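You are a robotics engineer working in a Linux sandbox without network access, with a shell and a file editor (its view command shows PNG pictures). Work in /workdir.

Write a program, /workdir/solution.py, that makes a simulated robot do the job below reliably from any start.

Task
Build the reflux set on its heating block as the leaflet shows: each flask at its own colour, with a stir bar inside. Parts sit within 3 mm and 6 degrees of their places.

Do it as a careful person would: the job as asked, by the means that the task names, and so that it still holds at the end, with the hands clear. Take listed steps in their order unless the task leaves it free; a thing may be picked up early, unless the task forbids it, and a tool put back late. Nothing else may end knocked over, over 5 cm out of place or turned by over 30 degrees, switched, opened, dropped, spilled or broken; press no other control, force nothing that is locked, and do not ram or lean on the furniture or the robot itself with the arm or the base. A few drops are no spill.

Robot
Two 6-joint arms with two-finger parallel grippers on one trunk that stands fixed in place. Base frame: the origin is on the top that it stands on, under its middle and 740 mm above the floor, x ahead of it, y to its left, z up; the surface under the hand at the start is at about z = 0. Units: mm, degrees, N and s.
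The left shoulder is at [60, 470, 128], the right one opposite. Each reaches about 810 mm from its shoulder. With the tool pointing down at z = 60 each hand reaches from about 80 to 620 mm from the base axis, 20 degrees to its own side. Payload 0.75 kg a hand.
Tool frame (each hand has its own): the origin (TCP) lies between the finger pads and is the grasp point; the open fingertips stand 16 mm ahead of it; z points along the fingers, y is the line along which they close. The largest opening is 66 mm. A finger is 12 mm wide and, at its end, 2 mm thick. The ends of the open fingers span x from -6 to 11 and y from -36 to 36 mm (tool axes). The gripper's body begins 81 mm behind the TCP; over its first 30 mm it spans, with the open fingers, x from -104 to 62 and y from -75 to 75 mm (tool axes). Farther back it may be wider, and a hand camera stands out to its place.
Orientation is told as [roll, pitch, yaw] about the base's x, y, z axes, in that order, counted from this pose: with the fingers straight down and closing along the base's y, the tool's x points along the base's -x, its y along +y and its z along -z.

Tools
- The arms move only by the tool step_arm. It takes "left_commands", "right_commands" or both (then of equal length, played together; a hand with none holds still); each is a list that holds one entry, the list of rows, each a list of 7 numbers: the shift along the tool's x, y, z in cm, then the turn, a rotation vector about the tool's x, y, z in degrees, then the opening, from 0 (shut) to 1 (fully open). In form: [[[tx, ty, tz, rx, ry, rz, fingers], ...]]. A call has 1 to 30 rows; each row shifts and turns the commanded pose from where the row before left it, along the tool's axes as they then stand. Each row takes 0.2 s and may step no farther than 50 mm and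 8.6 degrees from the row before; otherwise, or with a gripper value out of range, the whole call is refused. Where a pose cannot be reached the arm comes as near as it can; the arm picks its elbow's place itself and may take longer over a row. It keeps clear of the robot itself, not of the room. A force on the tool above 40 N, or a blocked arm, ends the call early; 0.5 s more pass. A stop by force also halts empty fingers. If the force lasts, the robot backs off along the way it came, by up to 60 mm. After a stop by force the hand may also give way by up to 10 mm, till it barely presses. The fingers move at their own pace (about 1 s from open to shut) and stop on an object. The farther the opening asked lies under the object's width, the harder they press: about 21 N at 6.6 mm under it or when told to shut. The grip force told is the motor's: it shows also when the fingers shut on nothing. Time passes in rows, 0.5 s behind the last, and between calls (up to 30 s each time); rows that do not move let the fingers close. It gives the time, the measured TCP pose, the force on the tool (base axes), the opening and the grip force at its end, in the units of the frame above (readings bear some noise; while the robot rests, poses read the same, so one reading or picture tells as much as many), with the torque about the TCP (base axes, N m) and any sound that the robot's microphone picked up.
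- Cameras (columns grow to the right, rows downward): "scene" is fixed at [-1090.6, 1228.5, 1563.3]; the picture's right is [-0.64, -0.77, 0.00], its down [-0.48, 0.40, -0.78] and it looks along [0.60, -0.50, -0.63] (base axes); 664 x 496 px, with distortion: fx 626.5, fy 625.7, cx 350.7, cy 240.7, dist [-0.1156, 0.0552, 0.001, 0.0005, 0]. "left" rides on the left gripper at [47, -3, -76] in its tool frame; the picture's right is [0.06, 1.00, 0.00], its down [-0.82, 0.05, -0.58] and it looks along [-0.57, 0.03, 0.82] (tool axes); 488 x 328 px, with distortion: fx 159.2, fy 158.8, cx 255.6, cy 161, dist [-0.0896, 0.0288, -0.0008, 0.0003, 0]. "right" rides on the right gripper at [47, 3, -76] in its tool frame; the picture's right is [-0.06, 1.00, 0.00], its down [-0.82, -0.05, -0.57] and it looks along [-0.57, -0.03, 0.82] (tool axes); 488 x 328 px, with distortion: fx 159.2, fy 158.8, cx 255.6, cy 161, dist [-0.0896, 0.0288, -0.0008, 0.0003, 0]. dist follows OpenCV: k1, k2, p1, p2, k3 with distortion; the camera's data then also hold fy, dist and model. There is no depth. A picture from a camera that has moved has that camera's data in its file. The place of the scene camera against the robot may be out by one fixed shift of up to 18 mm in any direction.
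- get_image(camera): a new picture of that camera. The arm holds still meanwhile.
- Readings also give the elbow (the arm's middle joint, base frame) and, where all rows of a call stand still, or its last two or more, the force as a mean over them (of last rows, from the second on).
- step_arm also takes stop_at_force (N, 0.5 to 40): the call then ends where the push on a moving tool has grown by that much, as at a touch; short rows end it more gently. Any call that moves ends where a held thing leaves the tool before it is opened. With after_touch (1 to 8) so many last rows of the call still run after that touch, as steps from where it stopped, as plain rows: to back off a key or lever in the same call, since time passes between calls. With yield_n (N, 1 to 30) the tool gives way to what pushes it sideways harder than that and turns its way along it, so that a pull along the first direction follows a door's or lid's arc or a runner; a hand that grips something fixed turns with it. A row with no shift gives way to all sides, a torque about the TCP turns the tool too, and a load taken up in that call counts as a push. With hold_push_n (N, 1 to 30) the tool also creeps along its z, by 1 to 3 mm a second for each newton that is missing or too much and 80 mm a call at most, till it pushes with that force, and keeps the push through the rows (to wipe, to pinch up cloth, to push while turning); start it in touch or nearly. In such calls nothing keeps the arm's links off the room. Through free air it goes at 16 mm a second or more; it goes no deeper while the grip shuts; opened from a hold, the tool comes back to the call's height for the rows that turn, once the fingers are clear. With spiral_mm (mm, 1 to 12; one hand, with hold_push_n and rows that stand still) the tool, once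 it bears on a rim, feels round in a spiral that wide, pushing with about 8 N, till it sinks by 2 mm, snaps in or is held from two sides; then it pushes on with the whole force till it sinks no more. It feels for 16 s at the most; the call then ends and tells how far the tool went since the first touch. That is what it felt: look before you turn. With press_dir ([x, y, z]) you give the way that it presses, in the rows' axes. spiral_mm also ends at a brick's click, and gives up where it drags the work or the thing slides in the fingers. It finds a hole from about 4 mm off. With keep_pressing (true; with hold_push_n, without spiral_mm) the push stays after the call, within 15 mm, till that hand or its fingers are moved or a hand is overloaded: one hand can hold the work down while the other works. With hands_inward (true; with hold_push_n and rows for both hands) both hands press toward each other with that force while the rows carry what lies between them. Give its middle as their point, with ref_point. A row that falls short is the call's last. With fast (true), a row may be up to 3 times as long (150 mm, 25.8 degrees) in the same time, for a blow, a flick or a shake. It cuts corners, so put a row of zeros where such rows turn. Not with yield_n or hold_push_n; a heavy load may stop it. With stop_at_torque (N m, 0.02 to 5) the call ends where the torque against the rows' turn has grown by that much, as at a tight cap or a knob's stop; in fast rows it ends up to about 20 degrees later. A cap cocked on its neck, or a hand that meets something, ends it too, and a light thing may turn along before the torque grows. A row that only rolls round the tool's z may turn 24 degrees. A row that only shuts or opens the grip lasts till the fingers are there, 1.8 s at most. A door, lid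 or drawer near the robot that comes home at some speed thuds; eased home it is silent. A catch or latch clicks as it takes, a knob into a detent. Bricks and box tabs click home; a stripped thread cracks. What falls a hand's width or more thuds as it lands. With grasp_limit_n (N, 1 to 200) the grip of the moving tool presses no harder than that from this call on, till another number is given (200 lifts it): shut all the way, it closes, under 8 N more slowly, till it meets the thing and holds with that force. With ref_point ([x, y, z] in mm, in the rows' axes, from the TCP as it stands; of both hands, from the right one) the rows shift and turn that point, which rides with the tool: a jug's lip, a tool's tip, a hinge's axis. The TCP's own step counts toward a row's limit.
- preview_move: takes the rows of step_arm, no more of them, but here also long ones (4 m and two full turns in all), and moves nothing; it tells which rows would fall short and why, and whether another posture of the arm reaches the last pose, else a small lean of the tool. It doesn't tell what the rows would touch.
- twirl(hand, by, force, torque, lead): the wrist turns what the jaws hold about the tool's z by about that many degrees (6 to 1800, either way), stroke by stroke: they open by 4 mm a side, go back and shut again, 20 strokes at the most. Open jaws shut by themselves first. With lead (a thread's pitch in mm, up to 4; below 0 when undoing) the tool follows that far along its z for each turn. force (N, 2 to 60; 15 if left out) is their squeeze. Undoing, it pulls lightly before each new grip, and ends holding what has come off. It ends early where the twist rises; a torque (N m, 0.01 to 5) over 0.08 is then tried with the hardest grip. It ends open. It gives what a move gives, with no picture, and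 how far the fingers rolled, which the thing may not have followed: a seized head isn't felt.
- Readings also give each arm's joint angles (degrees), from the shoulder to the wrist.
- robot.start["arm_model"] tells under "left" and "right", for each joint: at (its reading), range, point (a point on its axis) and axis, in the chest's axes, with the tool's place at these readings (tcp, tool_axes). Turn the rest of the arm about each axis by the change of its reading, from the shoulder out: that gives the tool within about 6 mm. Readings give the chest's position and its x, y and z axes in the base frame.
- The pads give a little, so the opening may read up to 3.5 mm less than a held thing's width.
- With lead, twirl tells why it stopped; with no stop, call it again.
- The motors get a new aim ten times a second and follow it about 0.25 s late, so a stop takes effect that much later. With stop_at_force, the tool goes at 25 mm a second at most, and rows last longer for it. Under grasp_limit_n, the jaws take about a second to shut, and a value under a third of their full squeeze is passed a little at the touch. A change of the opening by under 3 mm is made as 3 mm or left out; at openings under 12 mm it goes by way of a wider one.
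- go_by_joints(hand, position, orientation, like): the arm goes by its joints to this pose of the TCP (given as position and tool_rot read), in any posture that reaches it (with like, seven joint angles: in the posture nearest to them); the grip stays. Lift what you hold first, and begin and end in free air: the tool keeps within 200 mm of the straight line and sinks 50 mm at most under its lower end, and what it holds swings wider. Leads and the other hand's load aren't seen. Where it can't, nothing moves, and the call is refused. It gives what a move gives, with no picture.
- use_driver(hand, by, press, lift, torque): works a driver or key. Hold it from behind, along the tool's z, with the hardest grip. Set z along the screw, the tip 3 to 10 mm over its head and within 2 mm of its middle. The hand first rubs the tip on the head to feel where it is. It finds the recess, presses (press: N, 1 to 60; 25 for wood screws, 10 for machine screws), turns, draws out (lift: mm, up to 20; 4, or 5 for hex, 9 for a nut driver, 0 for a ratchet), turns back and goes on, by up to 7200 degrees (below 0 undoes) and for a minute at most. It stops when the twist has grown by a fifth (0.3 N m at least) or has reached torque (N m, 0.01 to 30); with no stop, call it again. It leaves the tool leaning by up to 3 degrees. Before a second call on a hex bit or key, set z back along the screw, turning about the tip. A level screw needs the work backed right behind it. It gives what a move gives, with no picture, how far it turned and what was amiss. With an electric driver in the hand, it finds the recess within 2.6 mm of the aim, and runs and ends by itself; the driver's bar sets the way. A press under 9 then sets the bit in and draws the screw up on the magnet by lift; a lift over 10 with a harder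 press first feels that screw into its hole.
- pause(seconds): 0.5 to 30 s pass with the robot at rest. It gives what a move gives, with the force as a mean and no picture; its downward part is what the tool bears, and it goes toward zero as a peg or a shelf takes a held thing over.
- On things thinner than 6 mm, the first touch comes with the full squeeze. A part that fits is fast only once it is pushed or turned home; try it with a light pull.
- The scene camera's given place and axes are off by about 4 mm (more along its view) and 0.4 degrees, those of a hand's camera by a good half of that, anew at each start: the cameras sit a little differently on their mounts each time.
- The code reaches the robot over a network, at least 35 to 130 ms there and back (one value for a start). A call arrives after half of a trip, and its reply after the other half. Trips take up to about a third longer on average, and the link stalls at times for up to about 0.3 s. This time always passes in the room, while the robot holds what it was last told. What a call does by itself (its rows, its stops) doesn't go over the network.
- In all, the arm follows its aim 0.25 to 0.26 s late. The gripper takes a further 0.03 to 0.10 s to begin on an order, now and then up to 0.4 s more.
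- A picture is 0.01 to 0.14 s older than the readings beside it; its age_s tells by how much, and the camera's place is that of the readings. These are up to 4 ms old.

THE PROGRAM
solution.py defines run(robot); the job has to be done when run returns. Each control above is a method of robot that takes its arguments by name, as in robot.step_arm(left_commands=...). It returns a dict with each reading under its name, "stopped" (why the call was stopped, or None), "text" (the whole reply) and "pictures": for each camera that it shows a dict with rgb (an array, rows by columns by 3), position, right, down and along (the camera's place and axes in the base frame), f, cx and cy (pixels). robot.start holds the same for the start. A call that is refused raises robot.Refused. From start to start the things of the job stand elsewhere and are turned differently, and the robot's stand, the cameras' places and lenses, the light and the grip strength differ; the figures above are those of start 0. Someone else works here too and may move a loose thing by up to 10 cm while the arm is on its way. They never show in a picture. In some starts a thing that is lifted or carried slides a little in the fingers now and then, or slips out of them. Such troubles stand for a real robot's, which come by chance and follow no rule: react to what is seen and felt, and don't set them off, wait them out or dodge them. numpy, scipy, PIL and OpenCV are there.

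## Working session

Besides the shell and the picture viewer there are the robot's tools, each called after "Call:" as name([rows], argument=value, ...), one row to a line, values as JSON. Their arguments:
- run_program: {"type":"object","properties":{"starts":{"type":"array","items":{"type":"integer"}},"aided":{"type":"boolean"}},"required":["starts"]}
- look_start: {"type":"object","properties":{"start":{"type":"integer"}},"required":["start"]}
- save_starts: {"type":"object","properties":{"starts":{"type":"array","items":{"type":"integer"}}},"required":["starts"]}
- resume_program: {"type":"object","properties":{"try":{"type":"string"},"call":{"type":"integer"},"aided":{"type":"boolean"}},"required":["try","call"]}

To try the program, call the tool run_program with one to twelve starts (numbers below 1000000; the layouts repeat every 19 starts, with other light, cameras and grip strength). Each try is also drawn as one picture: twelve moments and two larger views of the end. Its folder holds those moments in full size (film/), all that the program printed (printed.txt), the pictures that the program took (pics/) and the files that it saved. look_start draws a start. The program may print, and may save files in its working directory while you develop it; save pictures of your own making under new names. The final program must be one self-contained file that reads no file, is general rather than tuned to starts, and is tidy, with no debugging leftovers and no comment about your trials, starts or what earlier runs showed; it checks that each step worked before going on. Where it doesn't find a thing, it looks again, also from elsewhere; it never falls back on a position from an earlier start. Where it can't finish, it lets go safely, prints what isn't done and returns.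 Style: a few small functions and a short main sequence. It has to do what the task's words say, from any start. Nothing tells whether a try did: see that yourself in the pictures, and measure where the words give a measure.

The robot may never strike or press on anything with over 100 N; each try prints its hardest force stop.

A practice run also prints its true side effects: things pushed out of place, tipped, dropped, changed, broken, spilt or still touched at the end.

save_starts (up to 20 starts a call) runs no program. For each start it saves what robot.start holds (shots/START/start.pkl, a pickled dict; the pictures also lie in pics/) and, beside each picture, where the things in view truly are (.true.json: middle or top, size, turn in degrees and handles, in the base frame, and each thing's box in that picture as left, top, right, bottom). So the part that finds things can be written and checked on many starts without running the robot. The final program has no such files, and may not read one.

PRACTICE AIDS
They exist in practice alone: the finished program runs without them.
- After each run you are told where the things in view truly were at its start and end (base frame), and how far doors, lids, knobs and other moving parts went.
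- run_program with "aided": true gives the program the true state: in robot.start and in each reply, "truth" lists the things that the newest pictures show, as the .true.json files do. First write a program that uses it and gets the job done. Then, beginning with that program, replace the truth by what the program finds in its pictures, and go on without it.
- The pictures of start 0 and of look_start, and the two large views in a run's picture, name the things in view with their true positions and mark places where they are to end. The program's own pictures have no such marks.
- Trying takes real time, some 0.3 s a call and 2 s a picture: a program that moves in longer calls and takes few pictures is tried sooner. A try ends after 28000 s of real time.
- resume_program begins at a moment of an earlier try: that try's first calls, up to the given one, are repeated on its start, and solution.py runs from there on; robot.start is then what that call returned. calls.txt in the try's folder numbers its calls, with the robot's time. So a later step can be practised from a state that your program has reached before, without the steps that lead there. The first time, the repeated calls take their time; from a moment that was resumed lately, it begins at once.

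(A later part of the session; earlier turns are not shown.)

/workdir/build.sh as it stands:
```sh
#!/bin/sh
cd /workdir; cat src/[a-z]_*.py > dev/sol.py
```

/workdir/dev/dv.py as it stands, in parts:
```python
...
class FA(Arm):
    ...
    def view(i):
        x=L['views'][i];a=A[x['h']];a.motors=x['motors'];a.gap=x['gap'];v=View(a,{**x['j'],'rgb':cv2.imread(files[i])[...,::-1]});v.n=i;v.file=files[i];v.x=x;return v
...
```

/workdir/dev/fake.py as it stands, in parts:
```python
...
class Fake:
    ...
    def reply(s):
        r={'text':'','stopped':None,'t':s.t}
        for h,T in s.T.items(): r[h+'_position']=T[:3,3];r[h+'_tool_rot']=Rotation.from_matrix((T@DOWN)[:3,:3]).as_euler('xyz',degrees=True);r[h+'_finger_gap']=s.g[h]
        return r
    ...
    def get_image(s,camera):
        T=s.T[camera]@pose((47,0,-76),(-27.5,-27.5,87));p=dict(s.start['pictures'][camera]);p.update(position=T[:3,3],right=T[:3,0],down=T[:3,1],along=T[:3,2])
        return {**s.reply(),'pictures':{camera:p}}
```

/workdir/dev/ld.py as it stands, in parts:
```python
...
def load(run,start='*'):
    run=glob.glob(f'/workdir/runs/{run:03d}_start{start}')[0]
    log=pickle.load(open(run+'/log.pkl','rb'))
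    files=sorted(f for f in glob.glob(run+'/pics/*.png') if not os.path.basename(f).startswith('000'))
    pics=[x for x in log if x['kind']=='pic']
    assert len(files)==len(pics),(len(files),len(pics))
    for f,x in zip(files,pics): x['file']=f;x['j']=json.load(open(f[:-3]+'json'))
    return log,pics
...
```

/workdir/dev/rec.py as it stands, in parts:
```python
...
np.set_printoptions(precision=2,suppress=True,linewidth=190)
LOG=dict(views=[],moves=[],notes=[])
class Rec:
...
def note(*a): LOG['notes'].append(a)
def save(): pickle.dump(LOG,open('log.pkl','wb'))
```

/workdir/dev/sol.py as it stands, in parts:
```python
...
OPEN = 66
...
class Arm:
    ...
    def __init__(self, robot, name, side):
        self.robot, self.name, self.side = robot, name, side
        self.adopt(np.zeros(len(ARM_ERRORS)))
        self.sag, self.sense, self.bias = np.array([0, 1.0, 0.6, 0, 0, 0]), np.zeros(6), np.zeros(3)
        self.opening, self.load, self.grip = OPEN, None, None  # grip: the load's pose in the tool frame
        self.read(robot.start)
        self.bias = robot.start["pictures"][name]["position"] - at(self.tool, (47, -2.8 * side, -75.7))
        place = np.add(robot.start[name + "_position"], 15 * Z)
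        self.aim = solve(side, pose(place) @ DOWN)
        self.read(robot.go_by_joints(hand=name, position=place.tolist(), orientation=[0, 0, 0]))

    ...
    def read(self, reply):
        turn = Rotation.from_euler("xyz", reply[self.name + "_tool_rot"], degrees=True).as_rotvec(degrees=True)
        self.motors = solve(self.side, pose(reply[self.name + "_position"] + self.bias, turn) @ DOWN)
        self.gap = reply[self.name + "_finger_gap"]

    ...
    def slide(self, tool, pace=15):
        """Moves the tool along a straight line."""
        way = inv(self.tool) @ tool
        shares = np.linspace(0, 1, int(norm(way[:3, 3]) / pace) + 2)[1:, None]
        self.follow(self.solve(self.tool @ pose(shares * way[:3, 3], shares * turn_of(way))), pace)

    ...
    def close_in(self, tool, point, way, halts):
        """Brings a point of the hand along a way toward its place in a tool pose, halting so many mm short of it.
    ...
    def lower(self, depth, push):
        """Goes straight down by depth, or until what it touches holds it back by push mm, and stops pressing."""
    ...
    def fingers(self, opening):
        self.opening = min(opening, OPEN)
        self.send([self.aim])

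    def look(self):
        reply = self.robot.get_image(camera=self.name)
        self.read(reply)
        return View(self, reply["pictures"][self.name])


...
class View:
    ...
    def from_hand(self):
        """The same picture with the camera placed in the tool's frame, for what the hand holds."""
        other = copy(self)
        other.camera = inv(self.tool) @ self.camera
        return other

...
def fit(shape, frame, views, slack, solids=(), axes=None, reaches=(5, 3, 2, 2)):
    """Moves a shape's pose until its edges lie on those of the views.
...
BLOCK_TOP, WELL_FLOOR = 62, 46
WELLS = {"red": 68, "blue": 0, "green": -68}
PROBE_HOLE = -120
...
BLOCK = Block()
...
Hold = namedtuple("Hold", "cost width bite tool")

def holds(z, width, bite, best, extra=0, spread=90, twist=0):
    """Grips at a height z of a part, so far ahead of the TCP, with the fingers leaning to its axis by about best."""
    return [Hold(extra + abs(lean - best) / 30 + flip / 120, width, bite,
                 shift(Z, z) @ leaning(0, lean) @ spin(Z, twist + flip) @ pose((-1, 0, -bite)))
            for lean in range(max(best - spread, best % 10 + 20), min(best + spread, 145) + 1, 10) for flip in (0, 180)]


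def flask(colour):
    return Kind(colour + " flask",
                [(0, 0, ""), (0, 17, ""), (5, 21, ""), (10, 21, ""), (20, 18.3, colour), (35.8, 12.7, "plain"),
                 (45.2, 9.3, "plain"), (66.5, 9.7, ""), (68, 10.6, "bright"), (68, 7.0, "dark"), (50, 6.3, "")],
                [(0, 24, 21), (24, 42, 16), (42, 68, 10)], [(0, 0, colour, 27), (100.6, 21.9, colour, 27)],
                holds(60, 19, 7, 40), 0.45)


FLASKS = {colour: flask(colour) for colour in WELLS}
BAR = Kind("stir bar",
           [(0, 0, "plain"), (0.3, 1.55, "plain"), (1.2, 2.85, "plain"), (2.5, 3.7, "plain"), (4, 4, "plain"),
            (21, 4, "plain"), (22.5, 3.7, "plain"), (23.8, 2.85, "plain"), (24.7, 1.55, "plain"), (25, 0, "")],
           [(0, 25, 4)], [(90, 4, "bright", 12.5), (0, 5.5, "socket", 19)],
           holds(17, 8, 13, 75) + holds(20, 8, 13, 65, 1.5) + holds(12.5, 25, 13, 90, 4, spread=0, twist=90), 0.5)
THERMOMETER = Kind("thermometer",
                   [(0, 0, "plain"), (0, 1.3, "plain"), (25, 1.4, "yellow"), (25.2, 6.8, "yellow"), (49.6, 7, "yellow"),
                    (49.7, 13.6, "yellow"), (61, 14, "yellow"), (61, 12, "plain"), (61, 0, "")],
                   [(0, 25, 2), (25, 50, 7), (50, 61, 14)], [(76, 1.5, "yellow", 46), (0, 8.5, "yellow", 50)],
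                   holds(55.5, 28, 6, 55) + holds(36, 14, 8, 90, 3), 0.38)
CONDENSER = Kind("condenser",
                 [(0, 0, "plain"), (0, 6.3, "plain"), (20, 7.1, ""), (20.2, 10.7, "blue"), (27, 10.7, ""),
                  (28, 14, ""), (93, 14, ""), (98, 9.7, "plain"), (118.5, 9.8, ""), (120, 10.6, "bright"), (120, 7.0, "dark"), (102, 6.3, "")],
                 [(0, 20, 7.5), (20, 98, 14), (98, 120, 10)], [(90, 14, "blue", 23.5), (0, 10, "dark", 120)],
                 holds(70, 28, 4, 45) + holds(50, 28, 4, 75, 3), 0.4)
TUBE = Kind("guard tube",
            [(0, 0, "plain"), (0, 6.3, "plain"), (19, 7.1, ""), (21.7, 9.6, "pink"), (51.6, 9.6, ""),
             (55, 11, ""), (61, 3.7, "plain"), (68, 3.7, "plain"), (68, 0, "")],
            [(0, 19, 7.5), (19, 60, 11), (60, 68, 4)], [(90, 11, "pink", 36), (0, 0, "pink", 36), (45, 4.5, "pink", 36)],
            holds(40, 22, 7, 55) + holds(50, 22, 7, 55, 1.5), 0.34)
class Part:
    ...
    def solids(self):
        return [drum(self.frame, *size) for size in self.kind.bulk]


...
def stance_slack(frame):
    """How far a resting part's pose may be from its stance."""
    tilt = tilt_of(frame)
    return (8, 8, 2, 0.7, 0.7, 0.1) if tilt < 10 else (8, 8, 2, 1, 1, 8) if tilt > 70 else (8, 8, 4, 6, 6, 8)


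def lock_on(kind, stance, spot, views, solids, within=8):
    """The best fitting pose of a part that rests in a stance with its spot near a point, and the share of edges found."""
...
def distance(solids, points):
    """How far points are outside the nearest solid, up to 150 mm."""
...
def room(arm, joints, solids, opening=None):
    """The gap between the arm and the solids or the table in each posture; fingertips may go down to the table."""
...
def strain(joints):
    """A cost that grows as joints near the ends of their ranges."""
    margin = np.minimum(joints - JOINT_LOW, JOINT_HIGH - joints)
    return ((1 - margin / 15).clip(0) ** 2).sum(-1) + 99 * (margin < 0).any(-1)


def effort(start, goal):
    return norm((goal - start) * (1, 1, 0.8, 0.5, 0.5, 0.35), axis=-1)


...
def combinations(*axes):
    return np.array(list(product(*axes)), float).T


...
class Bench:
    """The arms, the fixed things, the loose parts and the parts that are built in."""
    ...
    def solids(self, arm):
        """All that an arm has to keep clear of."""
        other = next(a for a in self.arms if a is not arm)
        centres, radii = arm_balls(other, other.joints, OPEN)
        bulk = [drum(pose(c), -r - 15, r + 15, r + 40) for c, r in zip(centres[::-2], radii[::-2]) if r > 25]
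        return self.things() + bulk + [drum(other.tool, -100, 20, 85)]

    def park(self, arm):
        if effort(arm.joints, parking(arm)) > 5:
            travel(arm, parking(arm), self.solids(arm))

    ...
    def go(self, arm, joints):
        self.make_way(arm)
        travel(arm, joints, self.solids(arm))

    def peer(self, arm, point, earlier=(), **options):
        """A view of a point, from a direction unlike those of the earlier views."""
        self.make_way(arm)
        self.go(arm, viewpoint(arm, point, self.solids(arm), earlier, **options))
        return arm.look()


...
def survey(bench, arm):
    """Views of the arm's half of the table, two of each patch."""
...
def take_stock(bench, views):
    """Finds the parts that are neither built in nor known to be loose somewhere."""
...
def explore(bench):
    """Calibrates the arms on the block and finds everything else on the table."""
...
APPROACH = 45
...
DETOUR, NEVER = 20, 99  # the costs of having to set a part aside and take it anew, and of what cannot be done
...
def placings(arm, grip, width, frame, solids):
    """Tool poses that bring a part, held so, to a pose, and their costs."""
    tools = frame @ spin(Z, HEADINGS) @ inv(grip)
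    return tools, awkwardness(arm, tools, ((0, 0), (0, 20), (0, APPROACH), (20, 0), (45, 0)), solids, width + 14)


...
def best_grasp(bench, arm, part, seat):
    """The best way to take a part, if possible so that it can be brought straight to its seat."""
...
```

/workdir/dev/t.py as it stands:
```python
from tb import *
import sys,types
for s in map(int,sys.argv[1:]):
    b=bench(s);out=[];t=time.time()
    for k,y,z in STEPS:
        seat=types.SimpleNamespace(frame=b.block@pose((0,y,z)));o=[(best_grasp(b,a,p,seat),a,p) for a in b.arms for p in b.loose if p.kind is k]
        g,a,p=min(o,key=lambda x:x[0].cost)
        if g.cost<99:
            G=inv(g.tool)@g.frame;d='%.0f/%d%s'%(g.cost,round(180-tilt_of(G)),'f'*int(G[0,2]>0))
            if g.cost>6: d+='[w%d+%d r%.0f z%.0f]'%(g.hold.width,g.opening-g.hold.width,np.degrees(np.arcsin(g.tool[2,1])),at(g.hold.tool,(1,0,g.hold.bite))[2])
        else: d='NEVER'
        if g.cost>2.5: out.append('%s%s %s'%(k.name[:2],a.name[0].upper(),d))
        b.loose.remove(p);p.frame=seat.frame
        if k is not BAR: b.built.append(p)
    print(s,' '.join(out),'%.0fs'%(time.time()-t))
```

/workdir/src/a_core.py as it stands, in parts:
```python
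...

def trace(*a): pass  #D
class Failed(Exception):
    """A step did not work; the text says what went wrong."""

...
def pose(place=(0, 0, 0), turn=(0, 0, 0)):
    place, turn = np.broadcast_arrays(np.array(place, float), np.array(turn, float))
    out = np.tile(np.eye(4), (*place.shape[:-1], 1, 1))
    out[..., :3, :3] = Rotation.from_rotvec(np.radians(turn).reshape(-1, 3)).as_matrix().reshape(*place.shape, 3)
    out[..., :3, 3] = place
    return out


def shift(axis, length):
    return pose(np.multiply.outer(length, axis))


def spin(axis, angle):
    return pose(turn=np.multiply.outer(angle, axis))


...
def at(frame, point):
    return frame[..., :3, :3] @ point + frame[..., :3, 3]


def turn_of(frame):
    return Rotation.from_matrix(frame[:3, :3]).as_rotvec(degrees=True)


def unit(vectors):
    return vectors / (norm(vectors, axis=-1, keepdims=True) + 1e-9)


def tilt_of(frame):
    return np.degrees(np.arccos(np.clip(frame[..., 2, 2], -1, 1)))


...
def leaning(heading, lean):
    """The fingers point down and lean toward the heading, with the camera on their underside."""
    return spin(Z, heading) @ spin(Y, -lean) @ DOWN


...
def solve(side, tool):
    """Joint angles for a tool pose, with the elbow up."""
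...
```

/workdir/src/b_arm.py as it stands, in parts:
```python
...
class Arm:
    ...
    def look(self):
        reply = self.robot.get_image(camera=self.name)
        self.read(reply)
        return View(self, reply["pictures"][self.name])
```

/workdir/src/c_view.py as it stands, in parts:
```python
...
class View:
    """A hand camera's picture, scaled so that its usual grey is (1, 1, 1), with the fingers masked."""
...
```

```bash
cd /workdir; python3 - <<'E'
p='/workdir/src/d_parts.py';s=open(p).read()
a=s.index("def holds(");b=s.index("def flask(")
s=s[:a]+'''def holds(z, width, bite, best, extra=0):
    """Grips across a part at a height z, so far ahead of the TCP, with the fingers leaning to its axis by about best."""
    return [Hold(extra + abs(lean - best) / 30 + flip / 120, width, bite,
                 shift(Z, z) @ leaning(0, lean) @ spin(Z, flip) @ pose((-1, 0, -bite)))
            for lean in range(best % 10 + 20, 146, 10) for flip in (0, 180)]


def end_holds(z, width, radius):
    """Grips that close along a part's axis, about a height z and at a radius from the axis."""
    return [Hold(4, width, 13, shift(Z, z) @ leaning(0, 90) @ spin(Z, twist) @ pose((-1, 0, -13 - radius))) for twist in (90, 270)]


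'''+s[b:]
s=s.replace("holds(12.5, 25, 13, 90, 4, spread=0, twist=90)","end_holds(12.5, 25, 0)")
s=s.replace("holds(36, 14, 8, 90, 3), 0.38)","holds(36, 14, 8, 90, 3) + end_holds(55.3, 11.4, 11.5), 0.38)")
open(p,'w').write(s)
p='/workdir/src/b_arm.py';s=open(p).read()
s=s.replace("self.opening, self.load, self.grip = OPEN, None, None  # grip: the load's pose in the tool frame","self.opening, self.load, self.hold, self.grip = OPEN, None, None, None  # grip: the load's pose in the tool frame")
open(p,'w').write(s)
E
cat > src/i_moves.py <<'E'


# ---------------------------------------------------------------- picking and placing

class Seat:
    """A place in the set: what belongs there, the part that bears it, its foot's point in that part, and its depth."""

    def __init__(self, kind, host, point, depth):
        self.kind, self.host, self.point, self.depth = kind, host, point, depth

    @property
    def frame(self):
        return pose(at(self.host.frame, self.point))


def measure(bench, part, views):
    """Finds a loose part anew in close views, near the place where it was; forgets it if it is gone."""
    kind, others = part.kind, bench.things(without=part)
    frame, share = fit(kind, part.frame, views, stance_slack(part.frame), others)
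    print(f"   measure {share:.2f} moved {Part(kind, frame).middle - part.middle}")  #D
    if share < 1.2 * kind.sure:
        stance = min(kind.stances, key=lambda stance: abs(stance[0] - tilt_of(part.frame)))
        again = lock_on(kind, stance, at(part.frame, stance[3] * Z), views, others, 16)
        frame, share = max((frame, share), again, key=lambda pair: pair[1])
        print(f"   again {share:.2f} moved {Part(kind, frame).middle - part.middle}")  #D
    if share < kind.sure:
        bench.loose.remove(part)
        raise Failed(f"the {kind.name} is no longer where it was")
    part.frame = frame


def check_hold(arm):
    if not -5 < arm.gap - arm.hold.width < 3:
        raise Failed(f"the {arm.load.kind.name} is not in the fingers")


def reach_for(bench, arm, part, seat):
    """Looks at a part closely and brings the open fingers round it. Gives the hold and the tool pose aimed at."""
    views = []
    arm.opening = OPEN
    for _ in range(2):
        views.append(bench.peer(arm, part.middle, views, leans=(15, 30, 45) if tilt_of(part.frame) < 30 else (-15, 5, 25)))
    measure(bench, part, views)
    grasp = best_grasp(bench, arm, part, seat)
    if grasp.cost >= NEVER:
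        raise Failed(f"the {part.kind.name} cannot be gripped")
    print(f"   grasp {grasp.cost:.1f} w {grasp.hold.width}/{grasp.opening} lean {180 - tilt_of(grasp.hold.tool):.0f} {grasp.tool[:3, 2]} view {len(LOG['views'])}")  #D
    arm.fingers(grasp.opening)
    bench.go(arm, arm.solve(grasp.tool @ shift(Z, -APPROACH)))
    arm.slide(grasp.tool @ shift(Z, -24))
    last, others = arm.look(), bench.things(without=part)
    print(f"   last {fit(part.kind, grasp.frame, [last], stance_slack(grasp.frame), others)[1]:.2f}", end="")  #D
    if fit(part.kind, grasp.frame, [last], stance_slack(grasp.frame), others)[1] < 0.6 * part.kind.sure:
        raise Failed(f"the {part.kind.name} is not in front of the fingers")
    part.frame = fit(part.kind, grasp.frame, views + [last], stance_slack(grasp.frame), others)[0]
    tool = part.frame @ inv(grasp.frame) @ grasp.tool
    arm.close_in(tool, grasp.hold.bite * Z, tool[:3, 2], (14, 6, 0))
    if (inv(tool) @ arm.tool)[2, 3] < -0.7:
        arm.close_in(tool, grasp.hold.bite * Z, tool[:3, 2], (-0.3,))
    return grasp.hold, tool


def pick(bench, arm, part, seat):
    arm.hold, tool = reach_for(bench, arm, part, seat)
    error = inv(arm.tool) @ tool
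    arm.fingers(0)
    bench.loose.remove(part)
    arm.load, arm.grip = part, pose(error[:3, 3] * (1, 0, 1), turn_of(error) * Y) @ inv(tool) @ part.frame
    print(f" err {error[:3, 3]} {turn_of(error)} gap {arm.gap}")  #D
    check_hold(arm)
    arm.slide(shift(Z, 35) @ arm.tool, 10)
    check_hold(arm)


def measure_grip(arm, views):
    """Finds how the load sits in the fingers: as it was gripped, unless it plainly shows that it has slid."""
    kind, views, pads = arm.load.kind, [view.from_hand() for view in views], shift(Z, arm.hold.bite)
    grip, share = fit(kind, arm.grip, views, (0.3, 0.3, 0.3, 0.2, 0.3, 0.2), axes=pads, reaches=(2, 2))
    slid = max((fit(kind, pads @ pose(drop * arm.grip[:3, 2], pivot * Y) @ inv(pads) @ arm.grip, views, (3, 0.3, 3, 0.2, 4, 0.2), axes=pads)
                for drop, pivot in ((0, 0), (-7, 0), (0, 8), (0, -8))), key=lambda pair: pair[1])
    print(f"   grip {share:.2f} {grip[:3, 3] - arm.grip[:3, 3]} loose {slid[1]:.2f} {slid[0][:3, 3] - arm.grip[:3, 3]} {turn_of(slid[0] @ inv(arm.grip))[1]:.1f}")  #D
    arm.grip = slid[0] if slid[1] > max(kind.sure, share + 0.15) else grip


def hover(bench, arm, seat):
    """Brings the load over its seat, looking at that from both sides on the way. Gives the views."""
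    tools, costs = placings(arm, arm.grip, arm.hold.width, seat.frame, bench.things())
    joints = arm.solve(shift(Z, seat.depth + 25) @ tools)
    costs += effort(arm.joints, joints) / 150
    if costs.min() >= NEVER:
        raise Failed(f"the {seat.kind.name} cannot be brought to its place")
    best = costs.argmin()
    free = (room(arm, joints, bench.things()) > 8) & (strain(joints) < 2) & (effort(joints, joints[best]) < 45)
    sides = [[k % len(free) for k in range(best + 4 * side, best, -side) if free[k % len(free)]] for side in (1, -1)]
    print(f"   place {costs.min():.1f} {tools[best][:3, 2]} {joints[best].round()} sides {[s[:1] for s in sides]} {best} view {len(LOG['views'])}")  #D
    views = []
    for k in sorted((side[0] for side in sides if side), key=lambda k: effort(arm.joints, joints[k])) + [best]:
        bench.go(arm, joints[k])
        views.append(arm.look())
    return views


def insert(bench, arm, seat):
    """Lowers the load into its seat; where it stays on the rim, lifts it, looks again and tries a little to one side."""
    kind, host, views = seat.kind, seat.host, hover(bench, arm, seat)
    ahead = unit(arm.tool[:3, 2] * (1, 1, 0))
    for forward, sideways in ((0, 0), (0, 0), (1.3, 0), (-1.3, 0), (0, 1.2), (0, -1.2), (2.6, 0), (-2.6, 0)):
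        check_hold(arm)
        measure_grip(arm, views[-1:])
        others = [solid for part in bench.built if part is not host for solid in part.solids()]
        frame, share = fit(host.kind, host.frame, views, (1.5, 1.5, 0.5, 0.2, 0.2, 0.2), others + Part(kind, arm.tool @ arm.grip).solids())
        target = pose(at(frame, seat.point) + forward * ahead + sideways * np.cross(Z, ahead))
        print(f"   host {share:.2f} moved {at(frame, seat.point) - at(host.frame, seat.point)}", end="")  #D
        tool = target @ spin(Z, turn_of(arm.tool @ arm.grip)[2]) @ inv(arm.grip)
        arm.slide(shift(Z, seat.depth + 14) @ tool)
        arm.close_in(shift(Z, seat.depth) @ tool, arm.grip[:3, 3], -Z, (10, 6.5, 3.5))
        height = (arm.tool - tool)[2, 3]
        arm.lower(height + (0 if kind is BAR else 8), 8 if kind in FLASKS.values() else 5)
        print(f" left {(arm.tool - tool) @ arm.grip[:, 3]}")  #D
        arm.look()  #D
        if (arm.tool - tool)[2, 3] < max(seat.depth / 3, 2):
            return
        arm.slide(shift(Z, seat.depth + 22) @ tool)
        views.append(arm.look())
    raise Failed(f"the {kind.name} does not go into its place")


def let_go(arm):
    """Opens the fingers and draws them back. Gives the part, with the pose in which it was left."""
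    part, arm.load = arm.load, None
    part.frame = arm.tool @ arm.grip
    arm.fingers(arm.hold.width + 14)
    arm.slide(arm.tool @ shift(Z, -APPROACH), 12)
    return part


def free_spot(bench, arm, seat):
    """A tool pose that lays the load on a free spot of the table from which it is easily taken for its seat."""
    kind, best, things = arm.load.kind, (3 * NEVER, None), bench.things()
    spots = combinations(range(100, 481, 30), range(-400, 431, 30), [15]).T
    spots = spots[np.argsort(norm(spots - at(arm.tool, 0 * Z), axis=1) / 12 - distance(things, spots).clip(0, 110))]
    tilt, foot, _, _ = kind.stances[0]
    for tried, (spot, heading) in enumerate(product(spots[:24:3], range(0, 360, 45))):
        frame = pose(spot * (1, 1, 0)) @ spin(Z, heading) @ pose((-kind.length / 2 * np.sin(np.radians(tilt)), 0, foot), tilt * Y)
        tools, costs = placings(arm, arm.grip, arm.hold.width, frame, things)
        costs += 10 * np.abs(tools[:, 2, 1]) + effort(arm.joints, arm.solve(tools)) / 150
        if costs.min() < min(NEVER, best[0]):
            onward = min(best_grasp(bench, other, Part(kind, frame), seat).cost for other in bench.arms)
            best = min(best, (costs.min() + onward, tools[costs.argmin()]), key=lambda pair: pair[0])
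        if best[0] < 6 + tried / 3:
            break
    if best[1] is None:
        raise Failed(f"there is no free spot for the {kind.name}")
    return best[1]


def set_aside(bench, arm, seat):
    tool = free_spot(bench, arm, seat)
    print(f"   aside {Part(seat.kind, tool @ arm.grip).middle} {tool[:3, 2]}")  #D
    bench.go(arm, arm.solve(shift(Z, 40) @ tool))
    arm.slide(shift(Z, 10) @ tool)
    arm.lower(16, 3)
    bench.loose.append(let_go(arm))


def inspect(bench, arm, seat, part):
    """Checks from three sides that a part sits in its seat; if not, it counts as loose or as lost."""
    kind, others, views = part.kind, bench.things(), [arm.look()]
    bench.loose.append(part)
    arm.opening = OPEN
    if kind is BAR:
        bench.peer(arm, at(seat.host.frame, 68 * Z), leans=(-11.3,), ranges=(0, 15, 30, 50))
        bench.loose.remove(part)
        part.frame = seat.host.frame
        return
    for _ in range(2):
        views.append(bench.peer(arm, at(part.frame, (kind.length - 25) * Z), views, leans=(15, 30, 45)))
    part.frame, share = max((fit(kind, frame, views, (3, 3, 3, 3, 3, 0.1), others) for frame in (seat.frame, part.frame)),
                            key=lambda pair: pair[1])
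    print(f"   inspect {share:.2f} foot {(part.frame - seat.frame)[:3, 3]} tilt {tilt_of(part.frame):.1f}")  #D
    if share < kind.sure:
        bench.loose.remove(part)
        raise Failed(f"the {kind.name} is not seen in its place")
    if norm((part.frame - seat.frame)[:3, 3]) > 3 or tilt_of(part.frame) > 5:
        raise Failed(f"the {kind.name} does not sit right")
    bench.loose.remove(part)
E
cat > src/j_main.py <<'E'


# ---------------------------------------------------------------- the job

def recover(bench, seat):
    """Leaves both hands empty and in free air."""
    for arm in bench.arms:
        if arm.load and arm.gap > arm.hold.width - 5:
            set_aside(bench, arm, seat)
        elif arm.load:
            arm.load = None
        if room(arm, arm.joints[None], bench.things())[0] < 15:
            arm.slide(arm.tool @ shift(Z, -30))


def bring(bench, seat):
    """Takes the handiest part of the seat's kind and puts it in, or lays it down better. Gives it once it is in."""
    if not any(part.kind is seat.kind for part in bench.loose):
        take_stock(bench, [view for arm in bench.arms for view in survey(bench, arm)])
    choices = [(arm, part) for arm in bench.arms for part in bench.loose if part.kind is seat.kind]
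    if not choices:
        raise Failed(f"no {seat.kind.name} was found")
    arm, part = min(choices, key=lambda choice: best_grasp(bench, *choice, seat).cost)
    print(f"{arm.robot.t:.0f} {part.kind.name} {arm.name} {part.middle} view {len(LOG['views'])} call {arm.robot.n}")  #D
    pick(bench, arm, part, seat)
    if placings(arm, arm.grip, arm.hold.width, seat.frame, bench.things())[1].min() > DETOUR:
        return set_aside(bench, arm, seat)
    insert(bench, arm, seat)
    inspect(bench, arm, seat, let_go(arm))
    bench.built.append(part)
    return part


def install(bench, seat):
    for _ in range(7):
        try:
            part = bring(bench, seat)
            if part:
                return part
        except Failed as trouble:
            print(f"Trying again, since {trouble}.")
            recover(bench, seat)
    raise Failed(f"a {seat.kind.name} could not be built in")


def build(bench):
    block = Part(BLOCK, bench.block)
    flasks = [install(bench, Seat(FLASKS[colour], block, (0, y, WELL_FLOOR), 16)) for colour, y in WELLS.items()]
    for host in flasks:
        install(bench, Seat(BAR, host, 65 * Z, 3))
    install(bench, Seat(THERMOMETER, block, (0, PROBE_HOLE, 37), 25))
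    condensers = [install(bench, Seat(CONDENSER, host, 48 * Z, 20)) for host in flasks]
    for host in condensers:
        install(bench, Seat(TUBE, host, 101 * Z, 19))


def run(robot):
    bench = Bench(robot)
    LOG["bench"] = bench  #D
    try:
        explore(bench)
        build(bench)
        print("The reflux set is built.")
    except Failed as trouble:
        print(f"Stopped, since {trouble}.")
    for arm in bench.arms:
        bench.park(arm)
E
python3 - <<'E'
p='/workdir/src/a_core.py';s=open(p).read()
s=s.replace("def trace(*a): pass  #D\n","def trace(*a): pass  #D\nLOG = dict(views=[], moves=[], notes=[])  #D\n")
open(p,'w').write(s)
p='/workdir/dev/rec.py';s=open(p).read()
s=s.replace("LOG=dict(views=[],moves=[],notes=[])","LOG=sol.LOG")
s=s.replace("def save(): pickle.dump(LOG,open('log.pkl','wb'))","""def save():
    b=LOG.pop('bench',None)
    if b: LOG.update(block=b.block,fixtures=b.fixtures,built=[(p.kind.name,p.frame) for p in b.built],loose=[(p.kind.name,p.frame) for p in b.loose])
    pickle.dump(LOG,open('log.pkl','wb'))
sol.trace=lambda *a: LOG['notes'].append((len(LOG['views']),*a))""")
open(p,'w').write(s)
E
cat > dev/x4.py <<'E'
from rec import *
def run(robot):
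    robot=Rec(robot);t=time.time()
    try: sol.run(robot)
    finally:
        save();print('END t',robot.t,'views',len(LOG['views']),'calls',robot.n,'real %.0f'%(time.time()-t),' '*1500)
E
./build.sh; sed -i 's/from x[0-9] import/from x4 import/' solution.py; cd dev; python3 t.py 18; python3 -c "
from sol import *
t=leaning(0,-11.3)@pose(np.array((0.2,0,-1))*100+(-47,0,76));print(at(t,(47,0,-76)))"
```

```text
18 stL 3/75 stL 3/75 stL 3/75 thR 15/90[w11+26 r15 z55] 4s
[-1.76787467e-02  0.00000000e+00  1.01980389e+02]
```

Call:
run_program(starts=[3], aided=true)

```text
start 3: the program crashed; ended at 7 s after 5 calls; force stops 0; side effects: none; picture: runs/014_start3/film.png
truly, at the start (base frame, mm): red-banded flask middle [451.0, 269.0, 34.0], turned -56.0 degrees; short stir bar middle [137.0, 324.0, 4.0], turned -168.0 degrees; air condenser middle [419.0, -150.0, 70.0], turned -121.0 degrees; guard tube middle [352.0, -327.0, 34.0], turned -28.0 degrees; blue-banded flask middle [375.0, 370.0, 34.0], turned -124.0 degrees; short stir bar middle [388.0, 234.0, 4.0], turned -89.0 degrees; air condenser middle [390.0, -197.0, 70.0], turned -121.0 degrees; guard tube middle [240.0, -306.0, 34.0], turned 110.0 degrees; green-banded flask middle [372.0, 300.0, 34.0], turned -74.0 degrees; short stir bar middle [202.0, 231.0, 4.0], turned 25.0 degrees; air condenser middle [362.0, -244.0, 70.0], turned -121.0 degrees; guard tube middle [439.0, -36.0, 34.0], turned 134.0 degrees; dial thermometer middle [198.0, -103.0, 9.0], turned -85.0 degrees; guard tube stand middle [268.0, -190.0, 17.0], turned -90.0 degrees; condenser stand middle [390.0, -197.0, 15.0], turned -121.0 degrees; stir bar stand middle [258.0, 350.0, 7.0], turned -90.0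 degrees
truly, at the end (base frame, mm): red-banded flask middle [451.0, 269.0, 34.0], turned -56.0 degrees; short stir bar middle [137.0, 324.0, 4.0], turned -168.0 degrees; air condenser middle [419.0, -150.0, 70.0], turned -121.0 degrees; guard tube middle [352.0, -327.0, 34.0], turned -28.0 degrees; blue-banded flask middle [375.0, 370.0, 34.0], turned -124.0 degrees; short stir bar middle [388.0, 234.0, 4.0], turned -89.0 degrees; air condenser middle [390.0, -197.0, 70.0], turned -121.0 degrees; guard tube middle [240.0, -306.0, 34.0], turned 110.0 degrees; green-banded flask middle [372.0, 300.0, 34.0], turned -74.0 degrees; short stir bar middle [202.0, 231.0, 4.0], turned 25.0 degrees; air condenser middle [362.0, -244.0, 70.0], turned -121.0 degrees; guard tube middle [439.0, -36.0, 34.0], turned 134.0 degrees; dial thermometer middle [198.0, -103.0, 9.0], turned -85.0 degrees; guard tube stand middle [268.0, -190.0, 17.0], turned -90.0 degrees; condenser stand middle [390.0, -197.0, 15.0], turned -121.0 degrees; reflux leaflet middle [609.0, 42.0, 133.0], turned -87.0 degrees
                                                                                                                                                                                                                                                                                                                                                                                                                                                                                                                                                                                                                                                                                                                                                                                                                                                                                                                                                                                                                                                                                                                                                                                
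Traceback (most recent call last):
  File "/workdir/dev/x4.py", line 4, in run
    try: sol.run(robot)
         ~~~~~~~^^^^^^^
  File "/workdir/dev/sol.py", line 1269, in run
    explore(bench)
    ~~~~~~~^^^^^^^
  File "/workdir/dev/sol.py", line 954, in explore
    sightings += sight_block(bench, arm)
                 ~~~~~~~~~~~^^^^^^^^^^^^
  File "/workdir/dev/sol.py", line 912, in sight_block
    views.append(bench.peer(arm, np.array([x, y, BLOCK_TOP]), ranges=(160, 200), leans=(0, 15)))
                 ~~~~~~~~~~^^^^^^^^^^^^^^^^^^^^^^^^^^^^^^^^^^^^^^^^^^^^^^^^^^^^^^^^^^^^^^^^^^^^
  File "/workdir/dev/sol.py", line 905, in peer
    return arm.look()
           ~~~~~~~~^^
  File "/workdir/dev/rec.py", line 17, in look
    v=_look(a);v.n=len(LOG['views']);p=a.robot.last['pictures'][a.name]
  File "/workdir/dev/sol.py", line 222, in look
    self.read(reply)
    ~~~~~~~~~^^^^^^^
  File "/workdir/dev/sol.py", line 135, in read
    turn = Rotation.from_euler("xyz", reply[self.name + "_tool_rot"], degrees=True).as_rotvec(degrees=True)
                                      ~~~~~^^^^^^^^^^^^^^^^^^^^^^^^^
KeyError: 'left_tool_rot'
```

```bash
cd /workdir; python3 - <<'E'
p='/workdir/src/b_arm.py';s=open(p).read()
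s=s.replace('''        reply = self.robot.get_image(camera=self.name)
        self.read(reply)
        return View(self, reply["pictures"][self.name])''','''        return View(self, self.robot.get_image(camera=self.name)["pictures"][self.name])''')
open(p,'w').write(s)
E
./build.sh
```

```text
(no output)
```

Call:
run_program(starts=[3], aided=true)

```text
start 3: the program ran to its end; ended at 1082 s after 717 calls; force stops 0; side effects: none; picture: runs/015_start3/film.png
truly, at the start (base frame, mm): red-banded flask middle [451.0, 269.0, 34.0], turned -56.0 degrees; short stir bar middle [137.0, 324.0, 4.0], turned -168.0 degrees; air condenser middle [419.0, -150.0, 70.0], turned -121.0 degrees; guard tube middle [352.0, -327.0, 34.0], turned -28.0 degrees; blue-banded flask middle [375.0, 370.0, 34.0], turned -124.0 degrees; short stir bar middle [388.0, 234.0, 4.0], turned -89.0 degrees; air condenser middle [390.0, -197.0, 70.0], turned -121.0 degrees; guard tube middle [240.0, -306.0, 34.0], turned 110.0 degrees; green-banded flask middle [372.0, 300.0, 34.0], turned -74.0 degrees; short stir bar middle [202.0, 231.0, 4.0], turned 25.0 degrees; air condenser middle [362.0, -244.0, 70.0], turned -121.0 degrees; guard tube middle [439.0, -36.0, 34.0], turned 134.0 degrees; dial thermometer middle [198.0, -103.0, 9.0], turned -85.0 degrees; guard tube stand middle [268.0, -190.0, 17.0], turned -90.0 degrees; condenser stand middle [390.0, -197.0, 15.0], turned -121.0 degrees; stir bar stand middle [258.0, 350.0, 7.0], turned -90.0 degrees
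truly, at the end (base frame, mm): red-banded flask middle [309.0, 179.0, 81.0], turned -86.0 degrees; short stir bar middle [309.0, 45.0, 63.0], turned 25.0 degrees; air condenser middle [309.0, 180.0, 155.0], turned 5.0 degrees; guard tube middle [309.0, 179.0, 229.0], turned 104.0 degrees; blue-banded flask middle [307.0, 111.0, 81.0], turned 165.0 degrees; air condenser middle [307.0, 111.0, 155.0], turned -12.0 degrees; guard tube middle [308.0, 44.0, 229.0], turned -94.0 degrees; green-banded flask middle [309.0, 44.0, 81.0], turned -153.0 degrees; short stir bar middle [311.0, 112.0, 54.0], turned -75.0 degrees; air condenser middle [309.0, 44.0, 155.0], turned -153.0 degrees; guard tube middle [307.0, 111.0, 229.0], turned 112.0 degrees; dial thermometer middle [308.0, -8.0, 69.0], turned 160.0 degrees; stir bar stand middle [258.0, 350.0, 7.0], turned -90.0 degrees; guard tube stand middle [268.0, -190.0, 17.0], turned -90.0 degrees; condenser stand middle [390.0, -197.0, 15.0], turned -121.0 degrees
[-0.29 -0.38 -0.96]
   grasp 0.8 w 22/48 lean 45 [-0.36  0.61 -0.71] view 174
   last 0.82 err [-1.63 -0.41 -0.89] [-0.26 -0.42  0.53] gap 20.5
   place 0.3 [-0.12  0.69 -0.71] [ 58.  37.  35.  29.  74. -42.] sides [[], [6]] 10 view 175
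   grip 0.60 [-0.21  0.18 -0.01] loose 0.70 [-0.1   0.22  1.08] 4.0
   host 0.71 moved [ 0.21 -0.11  0.26] left [ 0.23  0.6  -0.41  0.  ]
   inspect 0.70 foot [ 1.19  0.52 -0.21] tilt 1.4
1011 guard tube right [ 236.8  -310.11   34.56] view 181 call 670
   measure 0.61 moved [-0.21 -1.24 -1.89]
   grasp 1.6 w 22/48 lean 25 [-0.05 -0.43 -0.9 ] view 183
   last 0.71 err [ 0.41  0.46 -0.09] [-0.41 -0.67  0.17] gap 20.5
   place 0.6 [ 0.21  0.36 -0.91] [65. 31. 36. -2. 88.  4.] sides [[9], [4]] 6 view 184
   grip 0.69 [-0.17  0.   -0.1 ] loose 0.81 [ 0.06 -0.01 -0.64] 1.1
   host 0.75 moved [ 0.6   0.39 -0.17] left [ 0.36  0.93 -1.21  0.  ]
   inspect 0.68 foot [-0.37  0.69 -0.53] tilt 0.9
The reflux set is built.
END t 1081.6 views 191 calls 717 real 462
```

```bash
cd /workdir; cat runs/015*/printed.txt | cut -c1-150
```

```text
  loose red flask [454.62 262.77  32.57] 0 0.82
  loose blue flask [379.48 364.1   33.03] 0 0.83
  loose green flask [375.71 294.02  32.89] 0 0.88
  loose thermometer [ 196.53 -106.73    8.01] 77 0.67
  loose condenser [ 388.35 -203.71   68.57] 0 0.78
  loose condenser [ 359.38 -249.87   68.58] 0 0.75
  loose condenser [ 417.37 -156.78   68.79] 0 0.71
  loose guard tube [438.94 -42.37  34.02] 0 0.82
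  loose guard tube [ 348.39 -332.96   34.31] 0 0.67
  loose guard tube [ 236.8  -310.11   34.56] 0 0.56
  loose stir bar [204.72 227.22   4.2 ] 90 0.89
  loose stir bar [141.25 320.67   4.35] 90 0.88
  loose stir bar [390.84 228.46   3.85] 90 0.77
224 red flask left [454.62 262.77  32.57] view 63 call 147
   measure 0.77 moved [-0.26  0.01  0.55]
   grasp 0.2 w 19/45 lean 40 [-0.   -0.64 -0.76] view 65
   last 0.72 err [-0.58 -0.08  0.45] [ 0.01 -0.12  0.06] gap 17.9
   place 0.2 [-0.32 -0.56 -0.77] [  30.    5.  107.   42.   73. -105.] sides [[28], [20]] 24 view 66
   grip 0.87 [-0.15  0.18 -0.31] loose 0.90 [-0.41  0.14 -0.69] -0.7
   host 0.83 moved [-0.03 -0.06 -0.11] left [ 0.56 -1.64 -0.06  0.  ]
   inspect 0.71 foot [ 0.82 -0.97  0.28] tilt 0.3
311 blue flask left [379.48 364.1   33.03] view 73 call 188
   measure 0.64 moved [-0.2   0.18  0.02]
   grasp 0.4 w 19/45 lean 40 [ 0.2   0.61 -0.76] view 75
   last 0.84 err [ 0.2 -0.4  0.1] [ 0.24 -0.16  0.03] gap 17.7
   place 0.2 [ 0.64 -0.   -0.77] [ 72.   8. 103. -43.  62.  91.] sides [[4], [32]] 0 view 76
   grip 0.58 [-0.33 -0.1   0.06] loose 0.72 [-2.12 -0.25 -1.02] -3.1
   host 0.86 moved [ 0.13  0.12 -0.13] left [ 1.72 -0.98 -0.76  0.  ]
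   inspect 0.72 foot [ 0.35 -0.73 -0.17] tilt 0.2
373 green flask left [375.71 294.02  32.89] view 83 call 232
   measure 0.58 moved [-0.17  0.11 -0.51]
   grasp 0.4 w 19/45 lean 40 [ 0.11  0.63 -0.77] view 85
   last 0.83 err [ 0.09 -0.69  0.49] [-0.42  0.14  0.16] gap 17.9
   place 0.2 [ 0.64 -0.   -0.76] [ 75.  20.  86. -42.  68.  89.] sides [[4], [32]] 0 view 86
   grip 0.65 [ 0.43  0.17 -0.18] loose 0.76 [-1.65  0.12  0.76] -5.0
   host 0.82 moved [-0.17  0.33 -0.01] left [-0.54 -1.1  11.26  0.  ]
   grip 0.59 [ 0.06 -0.08 -0.05] loose 0.75 [-2.28 -0.05  1.15] -5.2
   host 0.82 moved [-0.15  0.39 -0.14] left [ 1.41 -1.34  0.75  0.  ]
   inspect 0.71 foot [ 1.2  -0.82 -0.02] tilt 0.1
448 stir bar left [390.84 228.46   3.85] view 95 call 287
   measure 1.00 moved [-0.05  0.04  0.34]
   grasp 2.5 w 8/34 lean 75 [-0.26 -0.   -0.96] view 97
   last 0.80 err [-0.81 -0.15 -0.02] [-0.01  0.19  0.05] gap 6.8
   place 2.1 [-0.62 -0.74 -0.26] [  20.   21.  105.   66.   97. -130.] sides [[27], [20]] 23 view 98
   grip 0.28 [-0.22 -0.03 -0.09] loose 0.45 [-0.15 -0.08 -1.79] -0.6
   host 0.65 moved [-0.53 -0.36 -0.25] left [-0.28  0.05  0.7   0.  ]
506 stir bar left [204.72 227.22   4.2 ] view 104 call 324
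   measure 0.95 moved [-0.32  0.08 -0.86]
   grasp 4.4 w 8/34 lean 85 [ 0.04 -0.08 -1.  ] view 106
   last 0.93 err [-0.22  0.28 -0.39] [-0.09  0.48  0.21] gap 6.8
   place 1.7 [ 0.98 -0.17 -0.1 ] [ 83.  15. 124. -99.  74. -40.] sides [[3], [32]] 35 view 107
   grip 0.28 [-0.08  0.12 -0.06] loose 0.35 [-0.58  0.08 -1.3 ] -6.5
   host 0.75 moved [-0.51 -0.34  0.24] left [-0.58 -0.09 -0.01  0.  ]
562 stir bar left [141.25 320.67   4.35] view 113 call 362
   measure 0.96 moved [-0.12  0.49 -0.28]
   grasp 7.5 w 8/34 lean 105 [-0.05  0.25 -0.97] view 115
   last 0.93 err [ 0.49  0.12 -0.19] [0.28 0.26 0.03] gap 6.8
   place 3.4 [ 0.91 -0.33  0.26] [  81.   31.  117. -122.   88.  152.] sides [[2], [32]] 34 view 116
   grip 0.35 [-0.23  0.02 -0.08] loose 0.30 [-0.6   0.05  0.02] 0.5
   host 0.79 moved [-0.21  0.25  0.04] left [0.5  0.32 0.78 0.  ]
635 thermometer right [ 196.53 -106.73    8.01] view 122 call 403
   measure 0.66 moved [ 0.14 -0.34 -0.14]
   grasp 0.7 w 28/54 lean 55 [ 0.37  0.06 -0.93] view 124
   last 0.57 err [-0.   -0.58 -0.66] [0.35 0.45 0.24] gap 26.0
   place 0.4 [ 0.    0.82 -0.57] [ 49.  12. 108.  71.  34. -94.] sides [[13], [8]] 9 view 125
   grip 0.57 [-0.28 -0.13 -0.14] loose 0.68 [ 2.03 -0.18 -3.31] 7.1
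   host 0.91 moved [-0.19 -0.62 -0.5 ] left [-0.1   3.93  0.33  0.  ]
   inspect 0.67 foot [0.38 0.28 0.02] tilt 0.8
704 condenser right [ 417.37 -156.78   68.79] view 132 call 449
   measure 0.72 moved [-0.17  0.49 -0.34]
   grasp 0.6 w 28/54 lean 45 [ 0.3  -0.64 -0.71] view 134
   last 0.47 err [-0.34  0.19 -0.18] [-0.48  1.65  0.12] gap 26.5
   place 0.4 [ 0.36  0.63 -0.69] [ 71.  44.  37. -10.  53.  14.] sides [[9], [5]] 6 view 135
   grip 0.87 [-0.1   0.03  0.12] loose 0.90 [-0.23 -0.04  2.79] -0.9
   host 0.67 moved [-0.23 -0.5   0.07] left [0.72 0.91 0.08 0.  ]
   inspect 0.84 foot [ 0.64  0.43 -0.41] tilt 0.3
768 condenser right [ 388.35 -203.71   68.57] view 142 call 493
   measure 0.60 moved [-0.18 -0.14  0.12]
   grasp 0.4 w 28/54 lean 45 [ 0.15 -0.7  -0.7 ] view 144
   last 0.45 err [-0.08  0.23 -0.17] [-0.57  0.14  0.25] gap 26.8
   place 0.3 [ 0.61  0.35 -0.71] [ 76.  35.  53. -35.  63.  54.] sides [[7], [2]] 3 view 145
   grip 0.56 [ 0.46  0.11 -0.17] loose 0.86 [1.37 0.17 1.86] -0.0
   host 0.65 moved [ 0.12 -0.33 -0.16] left [ 0.17 -0.04  3.36  0.  ]
   inspect 0.66 foot [-0.42  0.53 -0.39] tilt 0.4
828 condenser right [ 359.38 -249.87   68.58] view 152 call 537
   measure 0.73 moved [-0.18 -0.56 -0.24]
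   grasp 0.4 w 28/54 lean 45 [-0.57  0.43 -0.7 ] view 154
   last 0.42 err [-0.22 -0.78  0.27] [-0.26  0.12  0.04] gap 26.5
   place 0.3 [-0.24  0.67 -0.71] [ 51.  25.  70.  42.  65. -70.] sides [[14], [7]] 11 view 155
   grip 0.93 [-0.08  0.13  0.1 ] loose 0.91 [-0.12  0.16  2.31] -0.4
   host 0.63 moved [-0.09 -0.41 -0.21] left [-0.64  2.87  0.85  0.  ]
   inspect 0.60 foot [-0.85  1.34 -0.21] tilt 0.5
886 guard tube right [ 348.39 -332.96   34.31] view 162 call 580
   measure 0.62 moved [-0.11  0.14 -0.63]
   grasp 0.7 w 22/48 lean 55 [ 0.29 -0.77 -0.57] view 164
   last 0.82 err [ 0.17 -1.03  0.61] [ 0.01 -0.23  0.35] gap 20.5
   place 0.6 [ 0.41  0.71 -0.58] [ 71.  39.  36. -12.  51.  14.] sides [[9], [5]] 6 view 165
   grip 0.61 [ 0.05  0.05 -0.02] loose 0.80 [ 0.4   0.04 -1.53] 3.5
   host 0.68 moved [0.26 0.41 0.11] left [-2.11  0.97  0.36  0.  ]
   inspect 0.75 foot [ 0.4   2.09 -0.29] tilt 2.3
951 guard tube right [438.94 -42.37  34.02] view 172 call 627
   measure 0.49 moved [-0.29 -0.38 -0.96]
   grasp 0.8 w 22/48 lean 45 [-0.36  0.61 -0.71] view 174
   last 0.82 err [-1.63 -0.41 -0.89] [-0.26 -0.42  0.53] gap 20.5
   place 0.3 [-0.12  0.69 -0.71] [ 58.  37.  35.  29.  74. -42.] sides [[], [6]] 10 view 175
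   grip 0.60 [-0.21  0.18 -0.01] loose 0.70 [-0.1   0.22  1.08] 4.0
   host 0.71 moved [ 0.21 -0.11  0.26] left [ 0.23  0.6  -0.41  0.  ]
   inspect 0.70 foot [ 1.19  0.52 -0.21] tilt 1.4
1011 guard tube right [ 236.8  -310.11   34.56] view 181 call 670
   measure 0.61 moved [-0.21 -1.24 -1.89]
   grasp 1.6 w 22/48 lean 25 [-0.05 -0.43 -0.9 ] view 183
   last 0.71 err [ 0.41  0.46 -0.09] [-0.41 -0.67  0.17] gap 20.5
   place 0.6 [ 0.21  0.36 -0.91] [65. 31. 36. -2. 88.  4.] sides [[9], [4]] 6 view 184
   grip 0.69 [-0.17  0.   -0.1 ] loose 0.81 [ 0.06 -0.01 -0.64] 1.1
   host 0.75 moved [ 0.6   0.39 -0.17] left [ 0.36  0.93 -1.21  0.  ]
   inspect 0.68 foot [-0.37  0.69 -0.53] tilt 0.9
The reflux set is built.
END t 1081.6 views 191 calls 717 real 462                                                                                                             
```

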